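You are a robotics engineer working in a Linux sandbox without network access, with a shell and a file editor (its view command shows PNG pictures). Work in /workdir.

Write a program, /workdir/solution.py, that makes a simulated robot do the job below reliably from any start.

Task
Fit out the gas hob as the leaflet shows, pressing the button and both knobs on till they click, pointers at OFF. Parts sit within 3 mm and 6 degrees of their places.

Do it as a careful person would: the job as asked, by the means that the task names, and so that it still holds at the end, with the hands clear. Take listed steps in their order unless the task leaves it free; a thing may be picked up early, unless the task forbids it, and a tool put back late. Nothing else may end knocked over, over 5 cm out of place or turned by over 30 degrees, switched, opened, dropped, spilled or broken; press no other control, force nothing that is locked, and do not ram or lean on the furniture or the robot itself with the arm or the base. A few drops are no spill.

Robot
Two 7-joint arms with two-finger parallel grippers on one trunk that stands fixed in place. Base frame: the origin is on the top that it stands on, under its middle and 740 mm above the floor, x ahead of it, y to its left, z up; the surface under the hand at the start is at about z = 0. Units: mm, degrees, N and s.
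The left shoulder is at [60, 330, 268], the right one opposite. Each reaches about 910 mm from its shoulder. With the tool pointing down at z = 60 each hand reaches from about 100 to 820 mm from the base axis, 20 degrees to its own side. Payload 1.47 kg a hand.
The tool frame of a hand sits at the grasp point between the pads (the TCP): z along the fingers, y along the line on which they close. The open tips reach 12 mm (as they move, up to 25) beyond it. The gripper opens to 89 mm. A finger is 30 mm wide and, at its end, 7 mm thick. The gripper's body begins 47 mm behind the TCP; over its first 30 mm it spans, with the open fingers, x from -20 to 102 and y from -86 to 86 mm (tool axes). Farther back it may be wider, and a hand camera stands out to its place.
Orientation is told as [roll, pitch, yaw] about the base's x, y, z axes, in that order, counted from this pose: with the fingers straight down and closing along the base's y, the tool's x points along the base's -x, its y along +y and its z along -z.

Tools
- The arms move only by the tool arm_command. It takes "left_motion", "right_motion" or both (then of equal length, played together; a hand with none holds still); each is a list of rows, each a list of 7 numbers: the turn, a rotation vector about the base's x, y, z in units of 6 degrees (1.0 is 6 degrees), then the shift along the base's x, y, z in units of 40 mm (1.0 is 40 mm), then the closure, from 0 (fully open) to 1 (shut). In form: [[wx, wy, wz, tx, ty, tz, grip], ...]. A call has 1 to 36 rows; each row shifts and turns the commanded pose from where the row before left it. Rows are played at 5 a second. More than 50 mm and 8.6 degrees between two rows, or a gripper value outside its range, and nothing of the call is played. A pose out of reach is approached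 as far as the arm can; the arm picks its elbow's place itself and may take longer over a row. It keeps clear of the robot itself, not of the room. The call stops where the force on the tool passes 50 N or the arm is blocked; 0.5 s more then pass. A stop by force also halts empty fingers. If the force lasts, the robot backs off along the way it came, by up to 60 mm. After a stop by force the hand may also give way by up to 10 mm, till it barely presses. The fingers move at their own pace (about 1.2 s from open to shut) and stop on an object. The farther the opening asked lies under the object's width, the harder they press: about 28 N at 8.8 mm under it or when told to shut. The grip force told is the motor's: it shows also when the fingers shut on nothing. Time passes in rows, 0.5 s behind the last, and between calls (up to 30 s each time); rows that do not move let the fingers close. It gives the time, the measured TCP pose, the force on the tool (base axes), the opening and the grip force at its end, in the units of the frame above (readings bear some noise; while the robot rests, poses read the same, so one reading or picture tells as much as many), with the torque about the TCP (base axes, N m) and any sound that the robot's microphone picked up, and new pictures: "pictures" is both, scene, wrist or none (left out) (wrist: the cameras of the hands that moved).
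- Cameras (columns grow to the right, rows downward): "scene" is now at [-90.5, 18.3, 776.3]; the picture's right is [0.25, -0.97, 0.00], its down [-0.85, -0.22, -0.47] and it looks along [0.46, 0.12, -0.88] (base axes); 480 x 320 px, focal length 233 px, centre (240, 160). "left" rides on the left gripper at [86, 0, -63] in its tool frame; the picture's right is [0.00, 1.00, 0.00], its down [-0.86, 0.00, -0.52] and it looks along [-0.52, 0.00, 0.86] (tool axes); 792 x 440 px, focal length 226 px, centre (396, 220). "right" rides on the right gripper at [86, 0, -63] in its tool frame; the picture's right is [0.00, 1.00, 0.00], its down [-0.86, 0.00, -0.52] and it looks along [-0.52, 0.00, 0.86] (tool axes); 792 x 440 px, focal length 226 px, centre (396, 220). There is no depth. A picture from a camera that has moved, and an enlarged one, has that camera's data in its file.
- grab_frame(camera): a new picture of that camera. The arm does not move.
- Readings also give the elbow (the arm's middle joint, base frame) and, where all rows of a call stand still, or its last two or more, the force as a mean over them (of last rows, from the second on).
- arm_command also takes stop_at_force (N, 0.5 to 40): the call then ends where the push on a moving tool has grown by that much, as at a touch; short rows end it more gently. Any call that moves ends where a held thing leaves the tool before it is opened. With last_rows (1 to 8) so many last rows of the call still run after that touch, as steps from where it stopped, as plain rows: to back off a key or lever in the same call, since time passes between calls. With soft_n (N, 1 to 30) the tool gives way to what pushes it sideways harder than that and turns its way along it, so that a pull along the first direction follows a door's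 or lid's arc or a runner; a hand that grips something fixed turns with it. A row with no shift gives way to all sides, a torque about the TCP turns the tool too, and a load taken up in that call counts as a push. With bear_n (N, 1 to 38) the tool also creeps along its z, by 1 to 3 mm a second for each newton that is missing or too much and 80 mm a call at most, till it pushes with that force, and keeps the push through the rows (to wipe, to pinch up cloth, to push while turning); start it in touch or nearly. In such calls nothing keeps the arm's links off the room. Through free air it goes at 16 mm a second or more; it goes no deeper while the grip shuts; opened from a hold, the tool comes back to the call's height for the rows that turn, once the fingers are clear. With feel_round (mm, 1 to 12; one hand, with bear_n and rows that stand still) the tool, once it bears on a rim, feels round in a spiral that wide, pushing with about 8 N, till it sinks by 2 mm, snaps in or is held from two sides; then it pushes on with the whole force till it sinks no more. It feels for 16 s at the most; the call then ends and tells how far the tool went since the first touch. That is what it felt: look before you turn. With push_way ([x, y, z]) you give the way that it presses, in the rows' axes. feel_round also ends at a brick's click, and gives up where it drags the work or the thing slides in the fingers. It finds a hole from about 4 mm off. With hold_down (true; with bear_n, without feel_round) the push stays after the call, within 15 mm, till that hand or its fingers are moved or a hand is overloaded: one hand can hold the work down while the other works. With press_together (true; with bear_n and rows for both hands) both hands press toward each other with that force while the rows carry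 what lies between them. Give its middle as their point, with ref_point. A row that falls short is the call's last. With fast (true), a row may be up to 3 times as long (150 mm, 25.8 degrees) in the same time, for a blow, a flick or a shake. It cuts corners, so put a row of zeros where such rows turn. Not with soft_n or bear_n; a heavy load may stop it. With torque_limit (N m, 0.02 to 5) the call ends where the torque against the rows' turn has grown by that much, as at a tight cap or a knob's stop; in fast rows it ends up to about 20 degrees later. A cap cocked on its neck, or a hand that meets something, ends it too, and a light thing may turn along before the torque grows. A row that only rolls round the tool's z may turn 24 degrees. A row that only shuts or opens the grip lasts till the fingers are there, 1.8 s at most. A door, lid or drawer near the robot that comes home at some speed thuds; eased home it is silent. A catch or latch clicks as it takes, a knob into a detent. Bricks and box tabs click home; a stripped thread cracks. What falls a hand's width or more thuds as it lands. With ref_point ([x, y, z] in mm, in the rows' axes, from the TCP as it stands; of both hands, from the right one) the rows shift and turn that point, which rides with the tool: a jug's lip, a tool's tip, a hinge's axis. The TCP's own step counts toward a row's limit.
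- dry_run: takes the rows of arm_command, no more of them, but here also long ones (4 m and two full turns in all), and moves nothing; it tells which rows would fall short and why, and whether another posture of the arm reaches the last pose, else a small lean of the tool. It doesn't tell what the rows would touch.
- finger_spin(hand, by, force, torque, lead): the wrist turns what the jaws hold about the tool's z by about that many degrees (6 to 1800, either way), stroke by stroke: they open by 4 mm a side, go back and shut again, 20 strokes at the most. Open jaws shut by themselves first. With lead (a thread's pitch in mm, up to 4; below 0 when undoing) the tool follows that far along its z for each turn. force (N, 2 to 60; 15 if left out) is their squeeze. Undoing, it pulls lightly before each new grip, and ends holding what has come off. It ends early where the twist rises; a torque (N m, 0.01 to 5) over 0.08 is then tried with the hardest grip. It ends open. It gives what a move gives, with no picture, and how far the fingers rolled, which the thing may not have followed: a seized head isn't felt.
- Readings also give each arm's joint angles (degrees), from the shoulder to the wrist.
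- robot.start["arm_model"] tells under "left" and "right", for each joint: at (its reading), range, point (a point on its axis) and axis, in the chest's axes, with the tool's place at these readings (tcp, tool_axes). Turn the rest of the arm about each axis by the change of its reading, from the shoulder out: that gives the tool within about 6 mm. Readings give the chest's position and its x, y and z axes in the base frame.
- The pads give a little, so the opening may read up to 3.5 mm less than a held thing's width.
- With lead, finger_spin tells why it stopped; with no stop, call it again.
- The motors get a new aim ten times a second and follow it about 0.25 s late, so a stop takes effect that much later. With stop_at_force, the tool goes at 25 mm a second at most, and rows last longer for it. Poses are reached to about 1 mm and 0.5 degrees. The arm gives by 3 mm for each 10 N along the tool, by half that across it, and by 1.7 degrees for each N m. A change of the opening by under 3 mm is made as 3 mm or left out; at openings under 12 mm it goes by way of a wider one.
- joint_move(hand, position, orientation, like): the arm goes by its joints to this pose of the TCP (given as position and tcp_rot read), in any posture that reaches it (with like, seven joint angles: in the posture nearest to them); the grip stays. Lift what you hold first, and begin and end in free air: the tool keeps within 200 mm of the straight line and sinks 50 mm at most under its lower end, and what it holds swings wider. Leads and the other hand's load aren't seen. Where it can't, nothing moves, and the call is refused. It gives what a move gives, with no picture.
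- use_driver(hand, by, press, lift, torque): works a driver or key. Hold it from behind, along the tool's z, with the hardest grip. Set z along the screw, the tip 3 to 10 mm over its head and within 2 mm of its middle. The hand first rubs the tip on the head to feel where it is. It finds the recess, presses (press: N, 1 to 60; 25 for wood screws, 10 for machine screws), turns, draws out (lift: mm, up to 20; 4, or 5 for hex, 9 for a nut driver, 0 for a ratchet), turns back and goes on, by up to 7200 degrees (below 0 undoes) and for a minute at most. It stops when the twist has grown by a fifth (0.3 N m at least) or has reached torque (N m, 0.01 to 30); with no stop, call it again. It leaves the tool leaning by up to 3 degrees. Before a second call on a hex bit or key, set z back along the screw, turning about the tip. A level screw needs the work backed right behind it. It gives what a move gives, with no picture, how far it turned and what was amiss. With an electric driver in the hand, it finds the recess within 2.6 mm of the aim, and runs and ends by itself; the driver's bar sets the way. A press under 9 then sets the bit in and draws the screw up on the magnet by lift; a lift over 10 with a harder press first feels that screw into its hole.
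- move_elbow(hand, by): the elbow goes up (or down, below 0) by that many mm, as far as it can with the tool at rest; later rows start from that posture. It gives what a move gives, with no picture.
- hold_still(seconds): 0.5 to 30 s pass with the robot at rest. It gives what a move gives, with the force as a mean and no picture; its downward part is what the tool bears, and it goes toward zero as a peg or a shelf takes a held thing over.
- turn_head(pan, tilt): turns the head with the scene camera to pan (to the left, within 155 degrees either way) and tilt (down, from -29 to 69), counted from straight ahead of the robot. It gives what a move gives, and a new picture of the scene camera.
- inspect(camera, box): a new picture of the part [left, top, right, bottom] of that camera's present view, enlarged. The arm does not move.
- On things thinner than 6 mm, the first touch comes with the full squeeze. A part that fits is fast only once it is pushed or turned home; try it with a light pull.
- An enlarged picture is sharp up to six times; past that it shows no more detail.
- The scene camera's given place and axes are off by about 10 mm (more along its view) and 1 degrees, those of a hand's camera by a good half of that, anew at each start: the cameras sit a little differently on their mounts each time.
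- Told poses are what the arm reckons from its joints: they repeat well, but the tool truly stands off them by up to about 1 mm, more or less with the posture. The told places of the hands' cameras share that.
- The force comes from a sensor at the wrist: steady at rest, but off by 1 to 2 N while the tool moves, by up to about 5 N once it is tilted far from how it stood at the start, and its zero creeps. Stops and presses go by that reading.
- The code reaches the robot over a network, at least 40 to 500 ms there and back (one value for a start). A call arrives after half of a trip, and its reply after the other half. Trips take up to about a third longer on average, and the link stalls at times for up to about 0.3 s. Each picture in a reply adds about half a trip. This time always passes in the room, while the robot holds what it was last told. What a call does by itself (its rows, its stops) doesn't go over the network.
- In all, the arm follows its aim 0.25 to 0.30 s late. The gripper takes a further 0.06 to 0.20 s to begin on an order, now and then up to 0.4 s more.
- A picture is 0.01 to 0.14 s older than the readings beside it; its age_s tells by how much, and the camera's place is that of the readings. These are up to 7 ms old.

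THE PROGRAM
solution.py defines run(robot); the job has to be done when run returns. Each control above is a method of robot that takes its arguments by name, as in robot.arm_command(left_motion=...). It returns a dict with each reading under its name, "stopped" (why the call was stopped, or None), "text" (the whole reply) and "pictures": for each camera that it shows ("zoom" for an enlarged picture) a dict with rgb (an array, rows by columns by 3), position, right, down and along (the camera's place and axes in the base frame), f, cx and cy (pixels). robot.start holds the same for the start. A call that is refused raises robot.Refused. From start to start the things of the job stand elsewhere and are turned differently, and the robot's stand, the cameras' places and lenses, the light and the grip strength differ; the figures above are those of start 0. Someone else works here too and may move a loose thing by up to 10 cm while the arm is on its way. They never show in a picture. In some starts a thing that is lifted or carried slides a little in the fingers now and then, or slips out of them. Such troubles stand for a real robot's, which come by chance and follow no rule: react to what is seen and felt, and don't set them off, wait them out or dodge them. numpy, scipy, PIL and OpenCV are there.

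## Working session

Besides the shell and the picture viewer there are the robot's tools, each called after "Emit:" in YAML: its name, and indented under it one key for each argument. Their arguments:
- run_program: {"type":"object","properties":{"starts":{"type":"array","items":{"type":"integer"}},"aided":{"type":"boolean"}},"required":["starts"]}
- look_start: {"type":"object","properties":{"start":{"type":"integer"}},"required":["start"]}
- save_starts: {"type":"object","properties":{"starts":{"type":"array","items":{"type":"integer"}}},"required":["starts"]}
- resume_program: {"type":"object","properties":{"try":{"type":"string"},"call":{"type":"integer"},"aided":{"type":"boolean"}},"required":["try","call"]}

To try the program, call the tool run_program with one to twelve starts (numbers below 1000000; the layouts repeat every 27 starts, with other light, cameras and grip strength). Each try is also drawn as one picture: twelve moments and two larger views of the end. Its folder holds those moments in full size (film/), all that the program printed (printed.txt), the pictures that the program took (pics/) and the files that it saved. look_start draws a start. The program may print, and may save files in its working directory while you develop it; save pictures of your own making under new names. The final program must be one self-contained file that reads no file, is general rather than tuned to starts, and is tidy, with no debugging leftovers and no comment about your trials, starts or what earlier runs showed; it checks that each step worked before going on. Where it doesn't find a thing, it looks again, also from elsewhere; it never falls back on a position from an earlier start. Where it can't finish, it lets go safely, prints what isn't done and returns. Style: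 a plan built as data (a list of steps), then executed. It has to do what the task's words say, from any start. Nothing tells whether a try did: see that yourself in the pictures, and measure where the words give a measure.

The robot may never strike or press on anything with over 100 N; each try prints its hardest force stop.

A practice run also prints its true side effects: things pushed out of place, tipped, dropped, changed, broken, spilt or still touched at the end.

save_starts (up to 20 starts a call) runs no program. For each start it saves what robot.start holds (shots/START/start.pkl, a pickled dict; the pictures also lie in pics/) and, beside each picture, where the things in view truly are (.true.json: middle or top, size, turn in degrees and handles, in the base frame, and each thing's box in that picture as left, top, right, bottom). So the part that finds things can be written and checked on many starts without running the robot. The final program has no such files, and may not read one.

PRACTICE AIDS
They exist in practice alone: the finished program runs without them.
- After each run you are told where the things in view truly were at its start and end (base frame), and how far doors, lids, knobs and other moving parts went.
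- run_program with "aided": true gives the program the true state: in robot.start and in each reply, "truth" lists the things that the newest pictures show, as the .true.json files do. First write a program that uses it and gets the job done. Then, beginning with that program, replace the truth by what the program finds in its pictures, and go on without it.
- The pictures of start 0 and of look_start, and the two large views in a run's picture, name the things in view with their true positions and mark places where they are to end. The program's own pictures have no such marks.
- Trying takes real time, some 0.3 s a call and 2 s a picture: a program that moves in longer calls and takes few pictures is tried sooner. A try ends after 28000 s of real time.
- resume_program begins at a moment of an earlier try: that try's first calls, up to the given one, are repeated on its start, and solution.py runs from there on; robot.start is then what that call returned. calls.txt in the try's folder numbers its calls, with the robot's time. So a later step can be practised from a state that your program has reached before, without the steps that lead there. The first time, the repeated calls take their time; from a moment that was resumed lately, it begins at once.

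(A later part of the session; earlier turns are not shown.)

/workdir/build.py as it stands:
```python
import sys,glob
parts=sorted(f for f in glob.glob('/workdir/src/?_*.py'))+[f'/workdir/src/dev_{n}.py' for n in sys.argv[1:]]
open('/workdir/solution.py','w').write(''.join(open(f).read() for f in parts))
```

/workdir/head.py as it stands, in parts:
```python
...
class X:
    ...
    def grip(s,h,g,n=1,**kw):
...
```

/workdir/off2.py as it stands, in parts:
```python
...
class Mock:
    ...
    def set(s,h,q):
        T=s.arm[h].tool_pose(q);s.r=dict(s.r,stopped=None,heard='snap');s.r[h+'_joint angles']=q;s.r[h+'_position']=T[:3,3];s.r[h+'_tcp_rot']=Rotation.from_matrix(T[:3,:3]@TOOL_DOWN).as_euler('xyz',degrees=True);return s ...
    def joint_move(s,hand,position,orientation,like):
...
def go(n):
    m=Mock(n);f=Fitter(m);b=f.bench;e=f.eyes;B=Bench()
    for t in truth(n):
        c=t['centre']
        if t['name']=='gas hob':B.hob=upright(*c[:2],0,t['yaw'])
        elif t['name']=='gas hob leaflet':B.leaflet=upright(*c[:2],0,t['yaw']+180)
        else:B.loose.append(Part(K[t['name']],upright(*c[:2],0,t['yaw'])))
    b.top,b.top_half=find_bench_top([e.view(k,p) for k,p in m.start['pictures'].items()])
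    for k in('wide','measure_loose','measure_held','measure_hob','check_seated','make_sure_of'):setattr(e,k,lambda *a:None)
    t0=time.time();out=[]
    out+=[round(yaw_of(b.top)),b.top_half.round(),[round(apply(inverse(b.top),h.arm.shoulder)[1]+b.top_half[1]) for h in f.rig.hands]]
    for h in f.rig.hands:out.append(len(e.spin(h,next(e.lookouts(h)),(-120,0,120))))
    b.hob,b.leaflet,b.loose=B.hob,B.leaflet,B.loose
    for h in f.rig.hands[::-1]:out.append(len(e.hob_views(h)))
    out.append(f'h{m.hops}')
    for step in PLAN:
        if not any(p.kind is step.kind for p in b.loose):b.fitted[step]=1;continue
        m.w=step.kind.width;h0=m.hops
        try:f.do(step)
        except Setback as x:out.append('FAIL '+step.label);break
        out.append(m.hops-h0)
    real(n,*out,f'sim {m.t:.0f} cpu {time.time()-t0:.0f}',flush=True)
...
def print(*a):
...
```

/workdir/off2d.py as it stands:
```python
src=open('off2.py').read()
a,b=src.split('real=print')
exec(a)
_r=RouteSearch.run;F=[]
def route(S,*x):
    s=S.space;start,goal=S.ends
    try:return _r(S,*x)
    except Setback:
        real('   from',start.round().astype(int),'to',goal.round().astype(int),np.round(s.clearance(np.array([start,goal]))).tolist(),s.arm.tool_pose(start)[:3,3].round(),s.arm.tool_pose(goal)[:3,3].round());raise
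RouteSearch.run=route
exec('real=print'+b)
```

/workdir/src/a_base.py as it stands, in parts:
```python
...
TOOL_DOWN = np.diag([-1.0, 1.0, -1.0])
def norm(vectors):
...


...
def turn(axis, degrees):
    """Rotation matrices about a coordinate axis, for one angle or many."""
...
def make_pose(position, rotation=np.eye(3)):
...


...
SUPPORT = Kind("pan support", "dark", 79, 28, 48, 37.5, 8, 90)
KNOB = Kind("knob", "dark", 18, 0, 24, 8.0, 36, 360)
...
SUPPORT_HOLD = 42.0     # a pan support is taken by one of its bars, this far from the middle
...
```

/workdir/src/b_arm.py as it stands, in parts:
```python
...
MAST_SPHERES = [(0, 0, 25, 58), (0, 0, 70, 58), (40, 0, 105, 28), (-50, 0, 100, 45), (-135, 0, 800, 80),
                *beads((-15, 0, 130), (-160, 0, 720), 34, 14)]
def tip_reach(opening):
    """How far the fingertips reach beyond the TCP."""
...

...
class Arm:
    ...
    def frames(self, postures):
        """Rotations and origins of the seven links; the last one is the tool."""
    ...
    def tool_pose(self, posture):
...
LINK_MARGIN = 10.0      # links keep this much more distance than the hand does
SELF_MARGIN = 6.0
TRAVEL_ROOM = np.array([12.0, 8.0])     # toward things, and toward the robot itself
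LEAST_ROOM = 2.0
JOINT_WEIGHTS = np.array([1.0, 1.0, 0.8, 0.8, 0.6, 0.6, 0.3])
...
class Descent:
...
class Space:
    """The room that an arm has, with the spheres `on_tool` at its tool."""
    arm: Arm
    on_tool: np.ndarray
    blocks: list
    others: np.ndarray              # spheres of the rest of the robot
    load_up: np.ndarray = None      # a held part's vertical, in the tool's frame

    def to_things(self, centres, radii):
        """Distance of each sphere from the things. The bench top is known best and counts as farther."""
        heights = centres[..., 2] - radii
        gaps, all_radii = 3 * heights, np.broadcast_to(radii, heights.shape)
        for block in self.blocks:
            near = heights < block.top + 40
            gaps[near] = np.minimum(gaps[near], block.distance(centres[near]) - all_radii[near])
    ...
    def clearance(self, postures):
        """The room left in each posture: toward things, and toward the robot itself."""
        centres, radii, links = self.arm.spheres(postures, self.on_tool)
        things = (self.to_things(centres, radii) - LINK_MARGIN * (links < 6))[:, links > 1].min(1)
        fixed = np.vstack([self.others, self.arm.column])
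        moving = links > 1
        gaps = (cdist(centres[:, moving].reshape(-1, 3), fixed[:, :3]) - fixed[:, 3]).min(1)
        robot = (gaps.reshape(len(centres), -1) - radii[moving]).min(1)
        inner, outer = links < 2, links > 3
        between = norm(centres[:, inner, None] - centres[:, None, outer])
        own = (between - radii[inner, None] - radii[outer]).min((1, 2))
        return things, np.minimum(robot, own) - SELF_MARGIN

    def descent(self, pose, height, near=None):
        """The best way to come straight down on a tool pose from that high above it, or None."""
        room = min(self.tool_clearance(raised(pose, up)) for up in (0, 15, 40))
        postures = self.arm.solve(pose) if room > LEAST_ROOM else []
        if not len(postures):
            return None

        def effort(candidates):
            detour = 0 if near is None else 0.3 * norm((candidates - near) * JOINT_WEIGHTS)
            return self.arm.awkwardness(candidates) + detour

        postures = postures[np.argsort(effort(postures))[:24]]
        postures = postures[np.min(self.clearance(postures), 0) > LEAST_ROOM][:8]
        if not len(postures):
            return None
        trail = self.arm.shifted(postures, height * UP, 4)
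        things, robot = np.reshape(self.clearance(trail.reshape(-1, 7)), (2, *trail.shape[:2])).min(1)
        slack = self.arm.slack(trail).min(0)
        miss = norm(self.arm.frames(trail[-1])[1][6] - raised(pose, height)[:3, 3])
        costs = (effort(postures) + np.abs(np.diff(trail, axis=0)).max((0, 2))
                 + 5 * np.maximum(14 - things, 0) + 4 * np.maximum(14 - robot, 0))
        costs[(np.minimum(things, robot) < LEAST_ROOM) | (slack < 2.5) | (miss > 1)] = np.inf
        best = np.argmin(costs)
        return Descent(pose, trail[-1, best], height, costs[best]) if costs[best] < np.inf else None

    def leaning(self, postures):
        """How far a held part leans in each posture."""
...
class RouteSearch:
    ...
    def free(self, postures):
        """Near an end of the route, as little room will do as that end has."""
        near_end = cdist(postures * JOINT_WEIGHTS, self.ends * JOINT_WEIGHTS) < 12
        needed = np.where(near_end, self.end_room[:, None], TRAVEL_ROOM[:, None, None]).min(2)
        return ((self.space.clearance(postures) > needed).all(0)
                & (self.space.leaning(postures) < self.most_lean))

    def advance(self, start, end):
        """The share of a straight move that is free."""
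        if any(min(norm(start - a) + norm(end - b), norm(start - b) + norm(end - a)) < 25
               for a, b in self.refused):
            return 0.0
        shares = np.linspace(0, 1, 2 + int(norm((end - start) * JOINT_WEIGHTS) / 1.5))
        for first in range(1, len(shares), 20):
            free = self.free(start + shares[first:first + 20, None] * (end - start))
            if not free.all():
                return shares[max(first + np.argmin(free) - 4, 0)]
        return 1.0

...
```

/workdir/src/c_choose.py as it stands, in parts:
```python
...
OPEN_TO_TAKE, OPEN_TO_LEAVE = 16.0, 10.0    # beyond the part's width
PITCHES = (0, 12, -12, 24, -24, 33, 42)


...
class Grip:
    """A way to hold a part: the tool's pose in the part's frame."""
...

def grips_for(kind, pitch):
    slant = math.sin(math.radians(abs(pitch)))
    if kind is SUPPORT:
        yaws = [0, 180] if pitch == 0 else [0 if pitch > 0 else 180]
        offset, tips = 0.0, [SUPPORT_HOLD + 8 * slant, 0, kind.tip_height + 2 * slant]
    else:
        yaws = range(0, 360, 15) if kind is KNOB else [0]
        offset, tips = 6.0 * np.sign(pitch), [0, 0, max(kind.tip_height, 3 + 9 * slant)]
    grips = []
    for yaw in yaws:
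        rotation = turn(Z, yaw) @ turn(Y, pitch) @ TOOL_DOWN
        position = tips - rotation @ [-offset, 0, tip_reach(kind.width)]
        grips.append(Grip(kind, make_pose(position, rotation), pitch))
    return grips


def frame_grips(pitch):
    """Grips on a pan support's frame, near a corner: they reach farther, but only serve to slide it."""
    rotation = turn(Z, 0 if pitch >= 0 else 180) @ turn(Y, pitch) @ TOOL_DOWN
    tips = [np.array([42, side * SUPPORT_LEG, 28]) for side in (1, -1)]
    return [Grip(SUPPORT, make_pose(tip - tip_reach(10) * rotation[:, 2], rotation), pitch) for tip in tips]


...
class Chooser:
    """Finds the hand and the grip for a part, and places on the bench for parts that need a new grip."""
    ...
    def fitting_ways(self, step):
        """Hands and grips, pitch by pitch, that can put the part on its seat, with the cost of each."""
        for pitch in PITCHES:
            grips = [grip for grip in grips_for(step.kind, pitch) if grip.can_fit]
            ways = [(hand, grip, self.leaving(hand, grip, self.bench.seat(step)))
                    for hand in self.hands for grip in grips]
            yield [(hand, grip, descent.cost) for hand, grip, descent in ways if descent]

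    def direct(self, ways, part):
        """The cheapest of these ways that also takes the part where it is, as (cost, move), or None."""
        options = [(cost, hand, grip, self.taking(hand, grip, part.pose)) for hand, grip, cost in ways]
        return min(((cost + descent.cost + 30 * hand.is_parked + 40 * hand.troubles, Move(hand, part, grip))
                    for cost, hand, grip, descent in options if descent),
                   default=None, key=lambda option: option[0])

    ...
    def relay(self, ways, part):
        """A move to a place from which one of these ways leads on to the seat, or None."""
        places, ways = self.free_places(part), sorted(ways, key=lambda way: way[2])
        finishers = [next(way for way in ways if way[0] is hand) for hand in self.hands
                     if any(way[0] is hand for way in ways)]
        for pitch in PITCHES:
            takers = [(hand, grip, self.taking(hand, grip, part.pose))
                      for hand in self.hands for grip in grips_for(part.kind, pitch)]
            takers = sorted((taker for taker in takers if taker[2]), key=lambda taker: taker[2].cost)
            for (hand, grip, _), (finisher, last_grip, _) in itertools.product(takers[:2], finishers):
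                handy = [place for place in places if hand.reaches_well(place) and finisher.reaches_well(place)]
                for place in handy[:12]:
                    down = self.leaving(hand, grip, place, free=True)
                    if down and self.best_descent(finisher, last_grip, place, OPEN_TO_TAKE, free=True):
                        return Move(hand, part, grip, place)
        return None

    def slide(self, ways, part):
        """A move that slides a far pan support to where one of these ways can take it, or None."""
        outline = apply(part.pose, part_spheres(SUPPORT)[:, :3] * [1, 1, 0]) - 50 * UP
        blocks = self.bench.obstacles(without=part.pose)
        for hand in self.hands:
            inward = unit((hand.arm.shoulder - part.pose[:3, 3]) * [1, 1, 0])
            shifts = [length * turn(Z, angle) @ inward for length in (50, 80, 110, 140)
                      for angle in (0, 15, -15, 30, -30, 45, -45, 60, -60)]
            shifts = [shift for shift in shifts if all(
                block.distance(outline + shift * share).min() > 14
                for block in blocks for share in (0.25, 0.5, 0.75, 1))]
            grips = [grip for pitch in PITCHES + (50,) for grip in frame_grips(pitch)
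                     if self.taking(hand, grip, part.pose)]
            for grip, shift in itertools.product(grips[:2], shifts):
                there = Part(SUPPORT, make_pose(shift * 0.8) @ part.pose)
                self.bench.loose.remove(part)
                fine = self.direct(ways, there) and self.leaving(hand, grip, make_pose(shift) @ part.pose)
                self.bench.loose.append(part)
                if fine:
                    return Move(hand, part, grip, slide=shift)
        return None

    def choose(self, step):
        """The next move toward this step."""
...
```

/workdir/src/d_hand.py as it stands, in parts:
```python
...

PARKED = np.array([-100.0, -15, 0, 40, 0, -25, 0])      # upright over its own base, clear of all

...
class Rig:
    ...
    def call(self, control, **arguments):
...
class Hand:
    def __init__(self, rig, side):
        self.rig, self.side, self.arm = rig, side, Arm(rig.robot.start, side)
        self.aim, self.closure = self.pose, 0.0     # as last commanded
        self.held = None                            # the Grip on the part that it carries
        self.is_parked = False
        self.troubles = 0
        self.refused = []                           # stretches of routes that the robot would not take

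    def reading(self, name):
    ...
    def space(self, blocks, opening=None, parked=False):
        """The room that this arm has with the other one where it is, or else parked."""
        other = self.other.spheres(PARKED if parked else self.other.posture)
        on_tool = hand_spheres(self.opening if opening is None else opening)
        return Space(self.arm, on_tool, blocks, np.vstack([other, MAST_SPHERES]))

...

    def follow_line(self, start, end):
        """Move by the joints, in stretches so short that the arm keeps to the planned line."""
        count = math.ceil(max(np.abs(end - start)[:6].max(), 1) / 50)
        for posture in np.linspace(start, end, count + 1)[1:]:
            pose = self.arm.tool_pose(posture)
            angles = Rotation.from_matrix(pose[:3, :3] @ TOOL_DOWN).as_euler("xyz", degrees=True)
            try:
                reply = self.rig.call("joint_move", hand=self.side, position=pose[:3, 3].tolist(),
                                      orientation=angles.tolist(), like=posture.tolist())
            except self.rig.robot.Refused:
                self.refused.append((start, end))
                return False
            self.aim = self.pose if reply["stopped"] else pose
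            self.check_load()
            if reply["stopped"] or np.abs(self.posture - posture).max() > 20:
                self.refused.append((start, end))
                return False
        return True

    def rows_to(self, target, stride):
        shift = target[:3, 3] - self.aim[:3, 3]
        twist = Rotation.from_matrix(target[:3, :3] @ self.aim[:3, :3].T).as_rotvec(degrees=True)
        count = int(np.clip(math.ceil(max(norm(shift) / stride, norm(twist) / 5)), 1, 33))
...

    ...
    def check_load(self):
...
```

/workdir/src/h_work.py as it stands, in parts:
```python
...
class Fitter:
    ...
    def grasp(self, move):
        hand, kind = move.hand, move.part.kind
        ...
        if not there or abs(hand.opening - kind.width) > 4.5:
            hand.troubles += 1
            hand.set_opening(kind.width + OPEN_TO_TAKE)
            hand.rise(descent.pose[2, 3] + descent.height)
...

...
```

```bash
cd /workdir && python3 - <<'E'
s=open('src/b_arm.py').read()
s=s.replace("SELF_MARGIN = 6.0\n","BASE_MARGIN, ARM_MARGIN, MAST_MARGIN = 28.0, 18.0, 5.0      # the robot stops this far from itself\n")
s=s.replace("        fixed = np.vstack([self.others, self.arm.column])\n","""        fixed = np.vstack([self.others + [0, 0, 0, ARM_MARGIN], self.arm.column + [0, 0, 0, BASE_MARGIN],
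                           np.add(MAST_SPHERES, [0, 0, 0, MAST_MARGIN])])
""")
s=s.replace("return things, np.minimum(robot, own) - SELF_MARGIN","return things, np.minimum(robot, own - BASE_MARGIN)")
s=s.replace("    others: np.ndarray              # spheres of the rest of the robot\n","    others: np.ndarray              # spheres of the other arm\n    failed: list                    # hovering postures from which the way down proved blocked\n")
s=s.replace("TRAVEL_ROOM = np.array([12.0, 8.0]) ","TRAVEL_ROOM = np.array([12.0, 5.0]) ")
s=s.replace("        best = np.argmin(costs)\n","""        for posture in self.failed:
            costs += 15 * np.maximum(30 - norm((trail[-1] - posture) * JOINT_WEIGHTS), 0)
        best = np.argmin(costs)
""")
s=s.replace("0.3 * norm((candidates - near)","0.5 * norm((candidates - near)")
s=s.replace("return Descent(pose, trail[-1, best], height, costs[best]) if costs[best] < np.inf else None","return Descent(pose, trail[-1, best], height, costs[best]) if costs[best] < 400 else None")
open('src/b_arm.py','w').write(s)
s=open('src/d_hand.py').read()
s=s.replace("blocks, np.vstack([other, MAST_SPHERES]))","blocks, other, self.failed)")
s=s.replace("        self.troubles = 0\n","        self.failed = []                            # hovering postures that led to no grip\n")
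a=s.index('    def follow_line');b=s.index('    def rows_to')
s=s[:a]+'''    def follow_line(self, start, end, stretch=50.0):
        """Move by the joints, in stretches so short that the arm keeps to the planned line."""
        postures = np.linspace(start, end, 1 + math.ceil(max(np.abs(end - start)[:6].max(), 1) / stretch))
        for before, posture in zip(postures, postures[1:]):
            pose = self.arm.tool_pose(posture)
            angles = Rotation.from_matrix(pose[:3, :3] @ TOOL_DOWN).as_euler("xyz", degrees=True)
            try:
                reply = self.rig.call("joint_move", hand=self.side, position=pose[:3, 3].tolist(),
                                      orientation=angles.tolist(), like=posture.tolist())
            except self.rig.robot.Refused:
                if stretch > 10 and self.follow_line(before, posture, stretch / 2.5):
                    continue
                self.refused.append((self.posture, posture))
                return False
            self.aim = self.pose if reply["stopped"] else pose
            self.check_load()
            if reply["stopped"]:
                self.refused.append((self.posture, posture))
            elbow = self.arm.frames(posture)[1][3][0]
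            if reply["stopped"] or norm(self.reading("elbow") - elbow) > 60:
                return False
        return True

'''+s[b:]
open('src/d_hand.py','w').write(s)
s=open('src/b_arm.py').read()
s=s.replace('''        if any(min(norm(start - a) + norm(end - b), norm(start - b) + norm(end - a)) < 25
               for a, b in self.refused):
            return 0.0
''','')
s=s.replace('''        return ((self.space.clearance(postures) > needed).all(0)
                & (self.space.leaning(postures) < self.most_lean))''','''        free = (self.space.clearance(postures) > needed).all(0) & (self.space.leaning(postures) < self.most_lean)
        for posture in self.refused:
            free &= near_end.any(1) | (norm((postures - posture) * JOINT_WEIGHTS) > 12)
        return free''')
open('src/b_arm.py','w').write(s)
s=open('src/d_hand.py').read()
s=s.replace("self.refused.append((self.posture, posture))","self.refused.append(posture)").replace("# stretches of routes that the robot would not take","# postures that the robot would not go to")
open('src/d_hand.py','w').write(s)
s=open('src/c_choose.py').read()
s=s.replace(" + 40 * hand.troubles","")
open('src/c_choose.py','w').write(s)
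s=open('src/h_work.py').read()
s=s.replace("            hand.troubles += 1\n","            hand.failed.append(descent.hover)\n")
open('src/h_work.py','w').write(s)
s=open('off2.py').read()
s=s.replace("s.r[h+'_position']=T[:3,3];","s.r[h+'_position']=T[:3,3];s.r[h+'_elbow']=s.arm[h].frames(q)[1][3][0];")
s=s.replace("        out.append(m.hops-h0)","        out.append(f'{m.hops-h0}{CH.pop()}');CH.append('')")
s=s.replace("real=print","CH=[''];_c=Chooser.choose\ndef choose(s,st):\n    m=_c(s,st);CH[-1]+=m.hand.side[0]+str(m.grip.pitch or '');return m\nChooser.choose=choose\nreal=print")
open('off2.py','w').write(s)
E
export OMP_NUM_THREADS=1 OPENBLAS_NUM_THREADS=1; (python3 off2d.py $(seq 0 13) > v/o1.txt 2>&1 &  python3 off2d.py $(seq 14 26) > v/o2.txt 2>&1; wait); cat v/o1.txt v/o2.txt | sed 's/np.float64//g' | uniq | sed 's/\[[^]]*\] \[[^]]*\] 3 3//'
cat > data.py <<'E'
import pickle,glob,cv2,numpy as np
def load(run):
    L=pickle.load(open(f'runs/{run}/log.pkl','rb'));F=[f for f in sorted(glob.glob(f'runs/{run}/pics/*.png'),key=lambda f:int(f.split('/')[-1].split('_')[0])) if '/000_' not in f]
    L=[e for e in L if e['n']>0]
    assert len(F)==len(L),(len(F),len(L))
    for e,f in zip(L,F):e['file']=f;e['run']=run
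    return L
def rgb(e): return cv2.imread(e['file'])[...,::-1].copy()
def sheet(ims,cols,out,scale=1):
    ims=[cv2.resize(i,None,fx=scale,fy=scale,interpolation=cv2.INTER_AREA) for i in ims];h=max(i.shape[0] for i in ims);w=max(i.shape[1] for i in ims)
    ims=[np.pad(i,((0,h-i.shape[0]),(0,w-i.shape[1]),(0,0))) for i in ims];ims+=[ims[0]*0]*(-len(ims)%cols)
    cv2.imwrite(out,np.vstack([np.hstack(ims[i:i+cols]) for i in range(0,len(ims),cols)])[...,::-1])
E
python3 - <<'E'
from data import *
L=load('017_start7');S=[e for e in L if e['step']]
pick=[e for e in S if e['step'] in('large crown on its cup','pan support over the large burner','rear knob, pointer at OFF')]
sheet([rgb(e) for e in pick if True][-15:],5,'v/a.png',.5);print([e['by'][1] for e in pick])
E
```

```text
0 92  4 4 h28 2l 11l 12r 7l 4l 4l 3l 6l 2l sim 338 cpu 13
1 92  4 4 h27 2l 8r 9l 4l 9r 3r 16l 2l sim 320 cpu 11
2 96  4 4 h28 8r 9l 3l 10l 4l 5l 3l 10r-12r 2r sim 363 cpu 15
3 93  4 4 h30 3l 12r 3r 3r 7l 3l 11r-24r 8l sim 340 cpu 14
4 51  4 4 h34 13l 3l 3l 3l 6l 5l12 3l 10r 14l sim 362 cpu 12
5 88  4 4 h30 10r 9l 3l 5l 4l 3l 4l 15l12l 2l sim 356 cpu 15
     spark button: no grip reaches the spark button
6 40  4 4 h32 9l 3l 11l 5l12l 4l 6l33l33 3l 2l 0 sim 329 cpu 33
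7 139  4 2 h31 10r 2r 4r 4r 4r 4r12 3r 2r 2r sim 306 cpu 9
8 90  4 4 h29 4l 3l 3l 4l 4l 5l 3l 8r 2r sim 310 cpu 11
9 46  4 4 h31 14l-12l 2l 4l 3l 6l 3l12 3l 4l 2l sim 334 cpu 14
10 94  4 4 h28 7l 5l 5l 3l 6l 5l 4l 2l 8r sim 318 cpu 11
11 41  4 4 h32 12r 8l 9l-12l 7l24l 3l 7l33 5l 9r 3r sim 389 cpu 18
12 85  4 4 h30 5l 4l 9r 8l 6l 3l 4l 10l 2l sim 337 cpu 12
13 88  4 4 h29 2l 4l 16r-24r 8l 3l 5l 3l 2l sim 318 cpu 14
14 92  4 4 h29 14r 14l 8r 10l 4l 3l 4l 4l-12l 2l sim 370 cpu 15
15 93  4 4 h30 2l 2l 4l 4l 3l 2l 2l sim 250 cpu 9
16 39  4 4 h32 3l 2l 13r-24r 11l12l 5l 3l24 3l 4l 9r sim 369 cpu 16
17 43  4 4 h32 2l 3l 10r 11l 3l 4l12 3l 2l 10r sim 345 cpu 12
18 86  4 4 h29 9r 8l 4l 5l 4l 3l 3l 12l 4l sim 332 cpu 12
19 39  2 4 h31 4l 4l 18r-24l 3l 4l 5l12 6l 15l sim 332 cpu 14
20 84  4 4 h29 3l 3l 13r12r 10l 3l 4l 3l 2l 2l sim 332 cpu 16
21 136  4 4 h30 10r 15r 2r 3r 4r 4r12 3r 8l 8r sim 350 cpu 12
22 97  4 4 h31 3l 19r-12l 4l 4l 4l 2l 2l 2l sim 324 cpu 14
23 87  4 4 h30 8r 9l 4l 3l 4l 5l 3l 4l 4l sim 330 cpu 12
24 43  4 4 h32 8l 4l 10l 2l 4l 3l24 3l 8r 2r sim 334 cpu 14
25 44  4 4 h32 4l 4l 2l 6l12l 4l 4l12 3l 2l 4l sim 325 cpu 12
26 41  2 4 h31 4l 6l24l 5l 3l 4l 5l12 3l 6l 20r-24l sim 376 cpu 16
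['measure_loose', 'measure_held', 'measure_hob', 'measure_held', 'check_seated', 'measure_loose', 'measure_held', 'measure_hob', 'measure_held', 'check_seated', 'measure_loose', 'measure_held', 'measure_hob', 'measure_held', 'check_seated']
```

View /workdir/v/a.png

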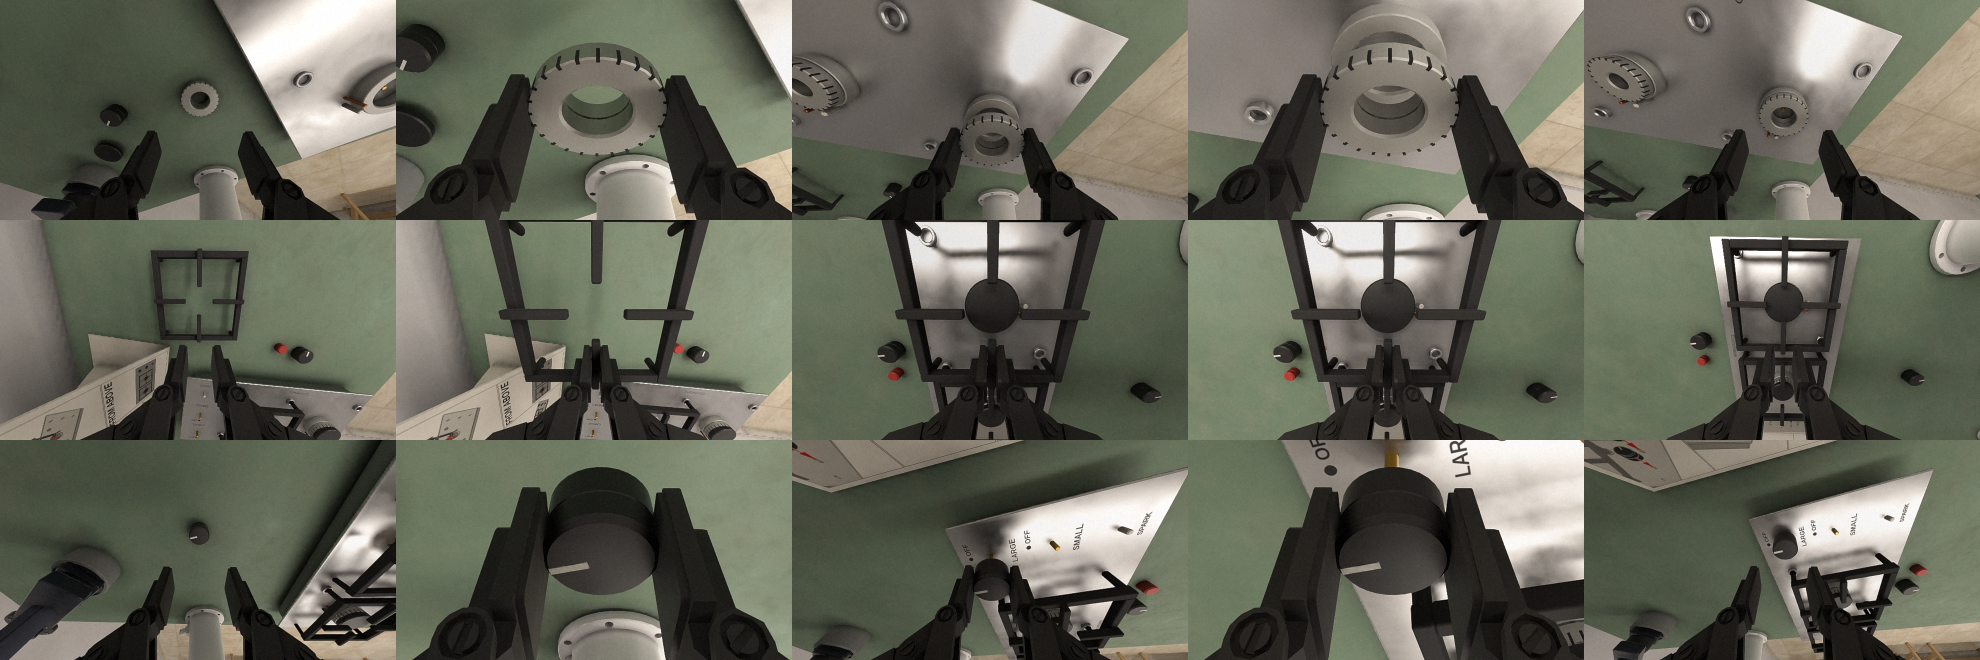

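```bash
cd /workdir && python3 - <<'E'
s=open('src/c_choose.py').read()
s=s.replace("PITCHES = (0, 12, -12, 24, -24, 33, 42)\n","""# The hand's pitch and how far off the pads' middle the part sits, from the plainest grip on.
STYLES = ((0, 0), (0, 8), (0, -8), (12, 6), (-12, -6), (12, -8), (-12, 8), (24, 6), (-24, -6), (24, -8),
          (-24, 8), (33, 6), (-33, 6), (42, 6))
""")
a=s.index('def grips_for');b=s.index('def frame_grips')
s=s[:a]+'''def grips_for(kind, pitch, offset):
    slant = math.sin(math.radians(abs(pitch)))
    if kind is SUPPORT:
        yaws = [] if offset != 6 * np.sign(pitch) else [0, 180] if pitch == 0 else [0 if pitch > 0 else 180]
        offset, tips = 0, [SUPPORT_HOLD + 8 * slant, 0, kind.tip_height + 2 * slant]
    else:
        yaws = range(0, 360, 15) if kind is KNOB else [0]
        tips = [0, 0, max(kind.tip_height, 3 + (15 - offset * np.sign(pitch)) * slant)]
    rotations = [turn(Z, yaw) @ turn(Y, pitch) @ TOOL_DOWN for yaw in yaws]
    return [Grip(kind, make_pose(tips - rotation @ [-offset, 0, tip_reach(kind.width)], rotation), pitch)
            for rotation in rotations]


'''+s[b:]
s=s.replace('''        for pitch in PITCHES:
            grips = [grip for grip in grips_for(step.kind, pitch) if grip.can_fit]''','''        for style in STYLES:
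            grips = [grip for grip in grips_for(step.kind, *style) if grip.can_fit]''').replace("pitch by pitch","style by style")
s=s.replace('''        for pitch in PITCHES:
            takers''','''        for style in STYLES:
            takers''').replace("grips_for(part.kind, pitch)","grips_for(part.kind, *style)")
s=s.replace("for pitch in PITCHES + (50,) for grip","for pitch in (0, 12, 24, 33, 42, 50) for grip")
open('src/c_choose.py','w').write(s)
s=open('src/d_hand.py').read()
s=s.replace("[-100.0, -15,","[-155.0, -15,")
open('src/d_hand.py','w').write(s)
E
export OMP_NUM_THREADS=1 OPENBLAS_NUM_THREADS=1; (python3 off2d.py $(seq 0 13) > v/o1.txt 2>&1 &  python3 off2d.py $(seq 14 26) > v/o2.txt 2>&1; wait); cat v/o1.txt v/o2.txt | sed 's/np.float64//g' | uniq | sed 's/\[[^]]*\] \[[^]]*\] 3 3//' | grep -v "^[0-9]* [0-9]*  4 4 h[0-9]*\( [0-9]*[lr]\)* sim"; cat t3.py | head -60; python3 build.py truth log
```

```text
2 96  4 4 h35 10r 10l 3l 10l 4l 5l 3l 13r-12r 2r sim 387 cpu 19
3 93  4 4 h36 3l 4l 10r 3r 9l 3l 13r12r 11l sim 359 cpu 16
4 51  4 4 h41 8l 3l 3l 3l 5l 6l12 3l 12r 5r sim 350 cpu 12
     spark button: no grip reaches the spark button
6 40  4 4 h39 9l 3l 9l 4l 4l 7l33l33 3l 2l 0 sim 327 cpu 59
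7 139  4 2 h34 11r 2r 4r 4r 5r 4r12 3r 2r 2r sim 314 cpu 11
9 46  4 4 h40 13l 2l 4l 3l 4l 3l12 3l 4l 2l sim 330 cpu 14
11 41  4 4 h41 14r 10l 9l 7l24l 3l 6l33 5l 12r 3r sim 401 cpu 20
13 88  4 4 h35 2l 4l 5l-12l 3l 4l 5l 3l 2l sim 298 cpu 18
16 39  4 4 h38 3l 2l 16r-12r 15l12l 6l 3l24 3l 4l 12r sim 399 cpu 21
17 43  4 4 h38 2l 3l 14r 14l 3l 4l12 3l 2l 11r sim 375 cpu 13
19 39  2 4 h36 4l 4l 23r-12l 3l 4l 5l12 9l 13l sim 359 cpu 16
21 136  4 4 h36 11r 8r 2r 3r 4r 4r12 3r 10l 10r sim 357 cpu 13
22 97  4 4 h36 3l 23r-12l 4l 4l 5l 2l 2l 2l sim 346 cpu 15
24 43  4 4 h38 8l 4l 12r 9l 4l 3l24 3l 11r 2r sim 364 cpu 16
25 44  4 4 h39 4l 4l 2l 6l 4l 4l12 3l 2l 4l sim 323 cpu 12
26 41  2 4 h39 4l 7l12l 5l 3l 4l 5l12 3l 13l 24r12l sim 411 cpu 21
from vis import *
import pickle
from mont import mont
np.set_printoptions(precision=2,suppress=True,linewidth=150)
L=pickle.load(open('runs/008_start0/log.pkl','rb'))
x0=pickle.load(open('v/x.pkl','rb'))
for k in (3,9): x0[k:k+3]+=3*np.array([0,-.517,.856])
F=[['dot',183.1,99.6,42,2.6,1],['dot',183.1,25.3,42,2.6,1],
['cupi',42.2,0,56,15,0],['cupo',42.2,0,56.3,24.7,0],['cupi',-133,0,56,22,0],['cupo',-133,0,56.3,31.7,0],
['si',116,74,47.3,5.9,0],['so',116,74,47.3,8.8,0],['si',-32,-74,47.3,5.9,0],['so',-32,-74,47.3,8.8,0],['si',-59,74,47.3,5.9,0],['so',-59,74,47.3,8.8,0],
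['sp',183,73,55.6,2.9,0],['sp',183,-2,55.6,2.9,0],['st',183,-74,52.6,2.9,0],['el',42.2,32,62.5,3,0]]
G=[green(p['rgb']) for p in L];Y=[np.log(cv2.GaussianBlur(p['rgb'].astype('f4'),(0,0),.7)+10) for p in L]
nF=len(F);nV=len(L)//2
x=np.r_[x0,230,115,np.array([f[1:5] for f in F]).ravel(),np.zeros(nV*6)]
def cam(i,x):
    pic=L[i];c=Cam(pic,x[3:9] if pic['hand']=='left' else x[9:15]);e=x[17+4*nF+6*(i//2):][:6]
    c.p=c.p+e[:3];c.R=Rot.from_rotvec(e[3:],degrees=True).as_matrix()@c.R;return c
def place(P,x): return P@turn(2,x[2]).T+[x[0],x[1],0]
PR,NR=rect(230,115,42,6);PC,NC=circle([0,0,0],1,24)
def model(x):
    f=x[17:17+4*nF].reshape(-1,4)
    return np.concatenate([PR+NR*[x[15]-230,x[16]-115,0]]+[v[:3]+v[3]*NC for v in f]),np.concatenate([NR]+[NC]*nF)
xi=x.copy()
for rng in (1.5,1,.7,.5):
    obs=[];P,N=model(x);W=place(P,x);Nw=N@turn(2,x[2]).T;isr=np.arange(len(P))<len(PR)
    for i,pic in enumerate(L):
        c=cam(i,x);uv,n=normals(c,W,Nw);k=pic['f']/226
        t,pr=profile(G[i],uv,n,rng*k+1);ok=np.isfinite(pr).all(1)&((W-c.p)@c.R[:,2]>20)
        o,s=peak(t,np.nan_to_num(np.gradient(pr,axis=1)));ok1=ok&(s>.012)&isr&(((c.p-W)*Nw).sum(1)<0)
        t,pr=profile(Y[i],uv,n,rng*k+.5);o2,s=peak(t,np.nan_to_num(np.linalg.norm(np.gradient(pr,axis=1),axis=2)))
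        ok2=ok&~isr&(s>.025)&(np.linalg.norm(W-c.p,axis=1)/pic['f']<.8)
        o=np.where(isr,o,o2);ok=ok1|ok2
        obs.append((ok,(uv+o[:,None]*n)[ok],n[ok]))
    def res(x):
        W=place(model(x)[0],x)
        return np.concatenate([((cam(i,x).proj(W[ok])-m)*n).sum(1) for i,(ok,m,n) in enumerate(obs)])
    pw=np.r_[np.zeros(17),np.ones(4*nF)*.3,np.tile([2,2,2,15,15,15],nV)]
    from scipy.optimize import approx_fprime
    for it in range(3):
        r=res(x);J=approx_fprime(x,res,1e-4);w=1/(1+(r/.4)**2)
        x=x-np.linalg.solve((J.T*w)@J+np.diag(pw**2+1e-6),J.T@(w*r)+pw**2*(x-xi))
    print(rng,x[:17],np.median(np.abs(r)),len(r))
for f,v in zip(F,x[17:17+4*nF].reshape(-1,4)): print(f[0],v)
print(x[17+4*nF:].reshape(-1,6).T)
pickle.dump(x,open('v/x2.pkl','wb'))
ims=[]
for i in (1,9,19,17):
    im=cv2.resize(L[i]['rgb'],None,fx=3,fy=3,interpolation=cv2.INTER_CUBIC)
    for u in cam(i,x).proj(place(model(x)[0],x)):
        if np.abs(u).max()<3000: cv2.circle(im,tuple(((u+.5)*3-.5).round().astype(int)),1,(255,0,0),-1)
    ims.append(im[300:900,700:1500])
mont(ims,'v/a.png',2)
```

```bash
cd /workdir && ls -la . src runs | head -120 && wc -l src/*.py && cat build.py
```

```text
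.:
total 176
drwxr-xr-x  8 agent agent  4096 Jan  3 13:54 .
drwxr-xr-x 22 root  root   4096 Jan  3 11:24 ..
-rw-r--r--  1 agent agent  1767 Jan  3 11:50 base.py
-rw-r--r--  1 agent agent  1419 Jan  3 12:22 body.py
-rw-r--r--  1 agent agent   204 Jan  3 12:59 build.py
-rw-r--r--  1 agent agent   818 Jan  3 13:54 data.py
-rw-r--r--  1 agent agent  1800 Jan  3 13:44 dryan.py
-rw-r--r--  1 agent agent  2915 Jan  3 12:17 exp.py
-rw-r--r--  1 agent agent  6291 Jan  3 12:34 head.py
-rw-r--r--  1 agent agent   841 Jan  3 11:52 k1.py
-rw-r--r--  1 agent agent  3376 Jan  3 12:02 kin.py
-rw-r--r--  1 agent agent  1762 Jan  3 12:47 lay.py
-rw-r--r--  1 agent agent   630 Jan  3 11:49 mont.py
-rw-r--r--  1 agent agent  2163 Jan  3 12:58 off1.py
-rw-r--r--  1 agent agent  2891 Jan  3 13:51 off2.py
-rw-r--r--  1 agent agent   437 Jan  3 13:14 off2d.py
drwxr-xr-x  2 agent agent  4096 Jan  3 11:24 pics
drwxr-xr-x 22 agent agent  4096 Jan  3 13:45 runs
drwxr-xr-x 33 agent agent  4096 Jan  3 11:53 shots
-rw-r--r--  1 agent agent 63260 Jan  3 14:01 solution.py
drwxr-xr-x  2 agent agent  4096 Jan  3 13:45 src
drwxr-xr-x  3 agent agent  4096 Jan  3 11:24 start0
-rw-r--r--  1 agent agent  1206 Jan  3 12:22 t.py
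-rw-r--r--  1 agent agent  1779 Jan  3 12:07 t2.py
-rw-r--r--  1 agent agent  2956 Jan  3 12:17 t3.py
-rw-r--r--  1 agent agent   857 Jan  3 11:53 top.py
drwxr-xr-x  2 agent agent  4096 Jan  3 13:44 v
-rw-r--r--  1 agent agent  1750 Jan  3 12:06 vis.py

runs:
total 88
drwxr-xr-x 22 agent agent 4096 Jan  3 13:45 .
drwxr-xr-x  8 agent agent 4096 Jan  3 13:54 ..
drwxr-xr-x  4 agent agent 4096 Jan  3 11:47 003_start0
drwxr-xr-x  4 agent agent 4096 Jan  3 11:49 004_start0
drwxr-xr-x  4 agent agent 4096 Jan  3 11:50 005_start0
drwxr-xr-x  4 agent agent 4096 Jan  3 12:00 007_start0
drwxr-xr-x  4 agent agent 4096 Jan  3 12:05 008_start0
drwxr-xr-x  4 agent agent 4096 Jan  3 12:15 009_start0
drwxr-xr-x  4 agent agent 4096 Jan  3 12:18 010_start0
drwxr-xr-x  4 agent agent 4096 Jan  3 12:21 011_start0
drwxr-xr-x  4 agent agent 4096 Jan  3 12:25 012_start0
drwxr-xr-x  4 agent agent 4096 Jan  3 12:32 013_start0
drwxr-xr-x  4 agent agent 4096 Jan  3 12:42 014_start0
drwxr-xr-x  4 agent agent 4096 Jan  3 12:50 015_start4
drwxr-xr-x  4 agent agent 4096 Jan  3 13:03 016_start0
drwxr-xr-x  4 agent agent 4096 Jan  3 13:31 017_start0
drwxr-xr-x  4 agent agent 4096 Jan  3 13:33 017_start11
drwxr-xr-x  4 agent agent 4096 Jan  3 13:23 017_start6
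drwxr-xr-x  4 agent agent 4096 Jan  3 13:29 017_start7
drwxr-xr-x  4 agent agent 4096 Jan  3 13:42 018_start0
drwxr-xr-x  4 agent agent 4096 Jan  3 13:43 018_start3
drwxr-xr-x  3 agent agent 4096 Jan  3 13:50 019_start6

src:
total 100
drwxr-xr-x 2 agent agent  4096 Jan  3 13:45 .
drwxr-xr-x 8 agent agent  4096 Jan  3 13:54 ..
-rw-r--r-- 1 agent agent  8887 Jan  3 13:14 a_base.py
-rw-r--r-- 1 agent agent 17349 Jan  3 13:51 b_arm.py
-rw-r--r-- 1 agent agent  8450 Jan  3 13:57 c_choose.py
-rw-r--r-- 1 agent agent  7580 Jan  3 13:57 d_hand.py
-rw-r--r-- 1 agent agent  2143 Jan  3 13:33 dev_dry.py
-rw-r--r-- 1 agent agent  3498 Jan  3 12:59 dev_log.py
-rw-r--r-- 1 agent agent  5481 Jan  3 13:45 dev_t.py
-rw-r--r-- 1 agent agent  3175 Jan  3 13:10 dev_truth.py
-rw-r--r-- 1 agent agent  4339 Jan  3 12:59 e_view.py
-rw-r--r-- 1 agent agent  3495 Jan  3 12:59 g_eyes.py
-rw-r--r-- 1 agent agent  6487 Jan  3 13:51 h_work.py
  239 src/a_base.py
  321 src/b_arm.py
  158 src/c_choose.py
  173 src/d_hand.py
   33 src/dev_dry.py
   65 src/dev_log.py
   17 src/dev_t.py
   52 src/dev_truth.py
   86 src/e_view.py
   69 src/g_eyes.py
  148 src/h_work.py
 1361 total
import sys,glob
parts=sorted(f for f in glob.glob('/workdir/src/?_*.py'))+[f'/workdir/src/dev_{n}.py' for n in sys.argv[1:]]
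open('/workdir/solution.py','w').write(''.join(open(f).read() for f in parts))
```

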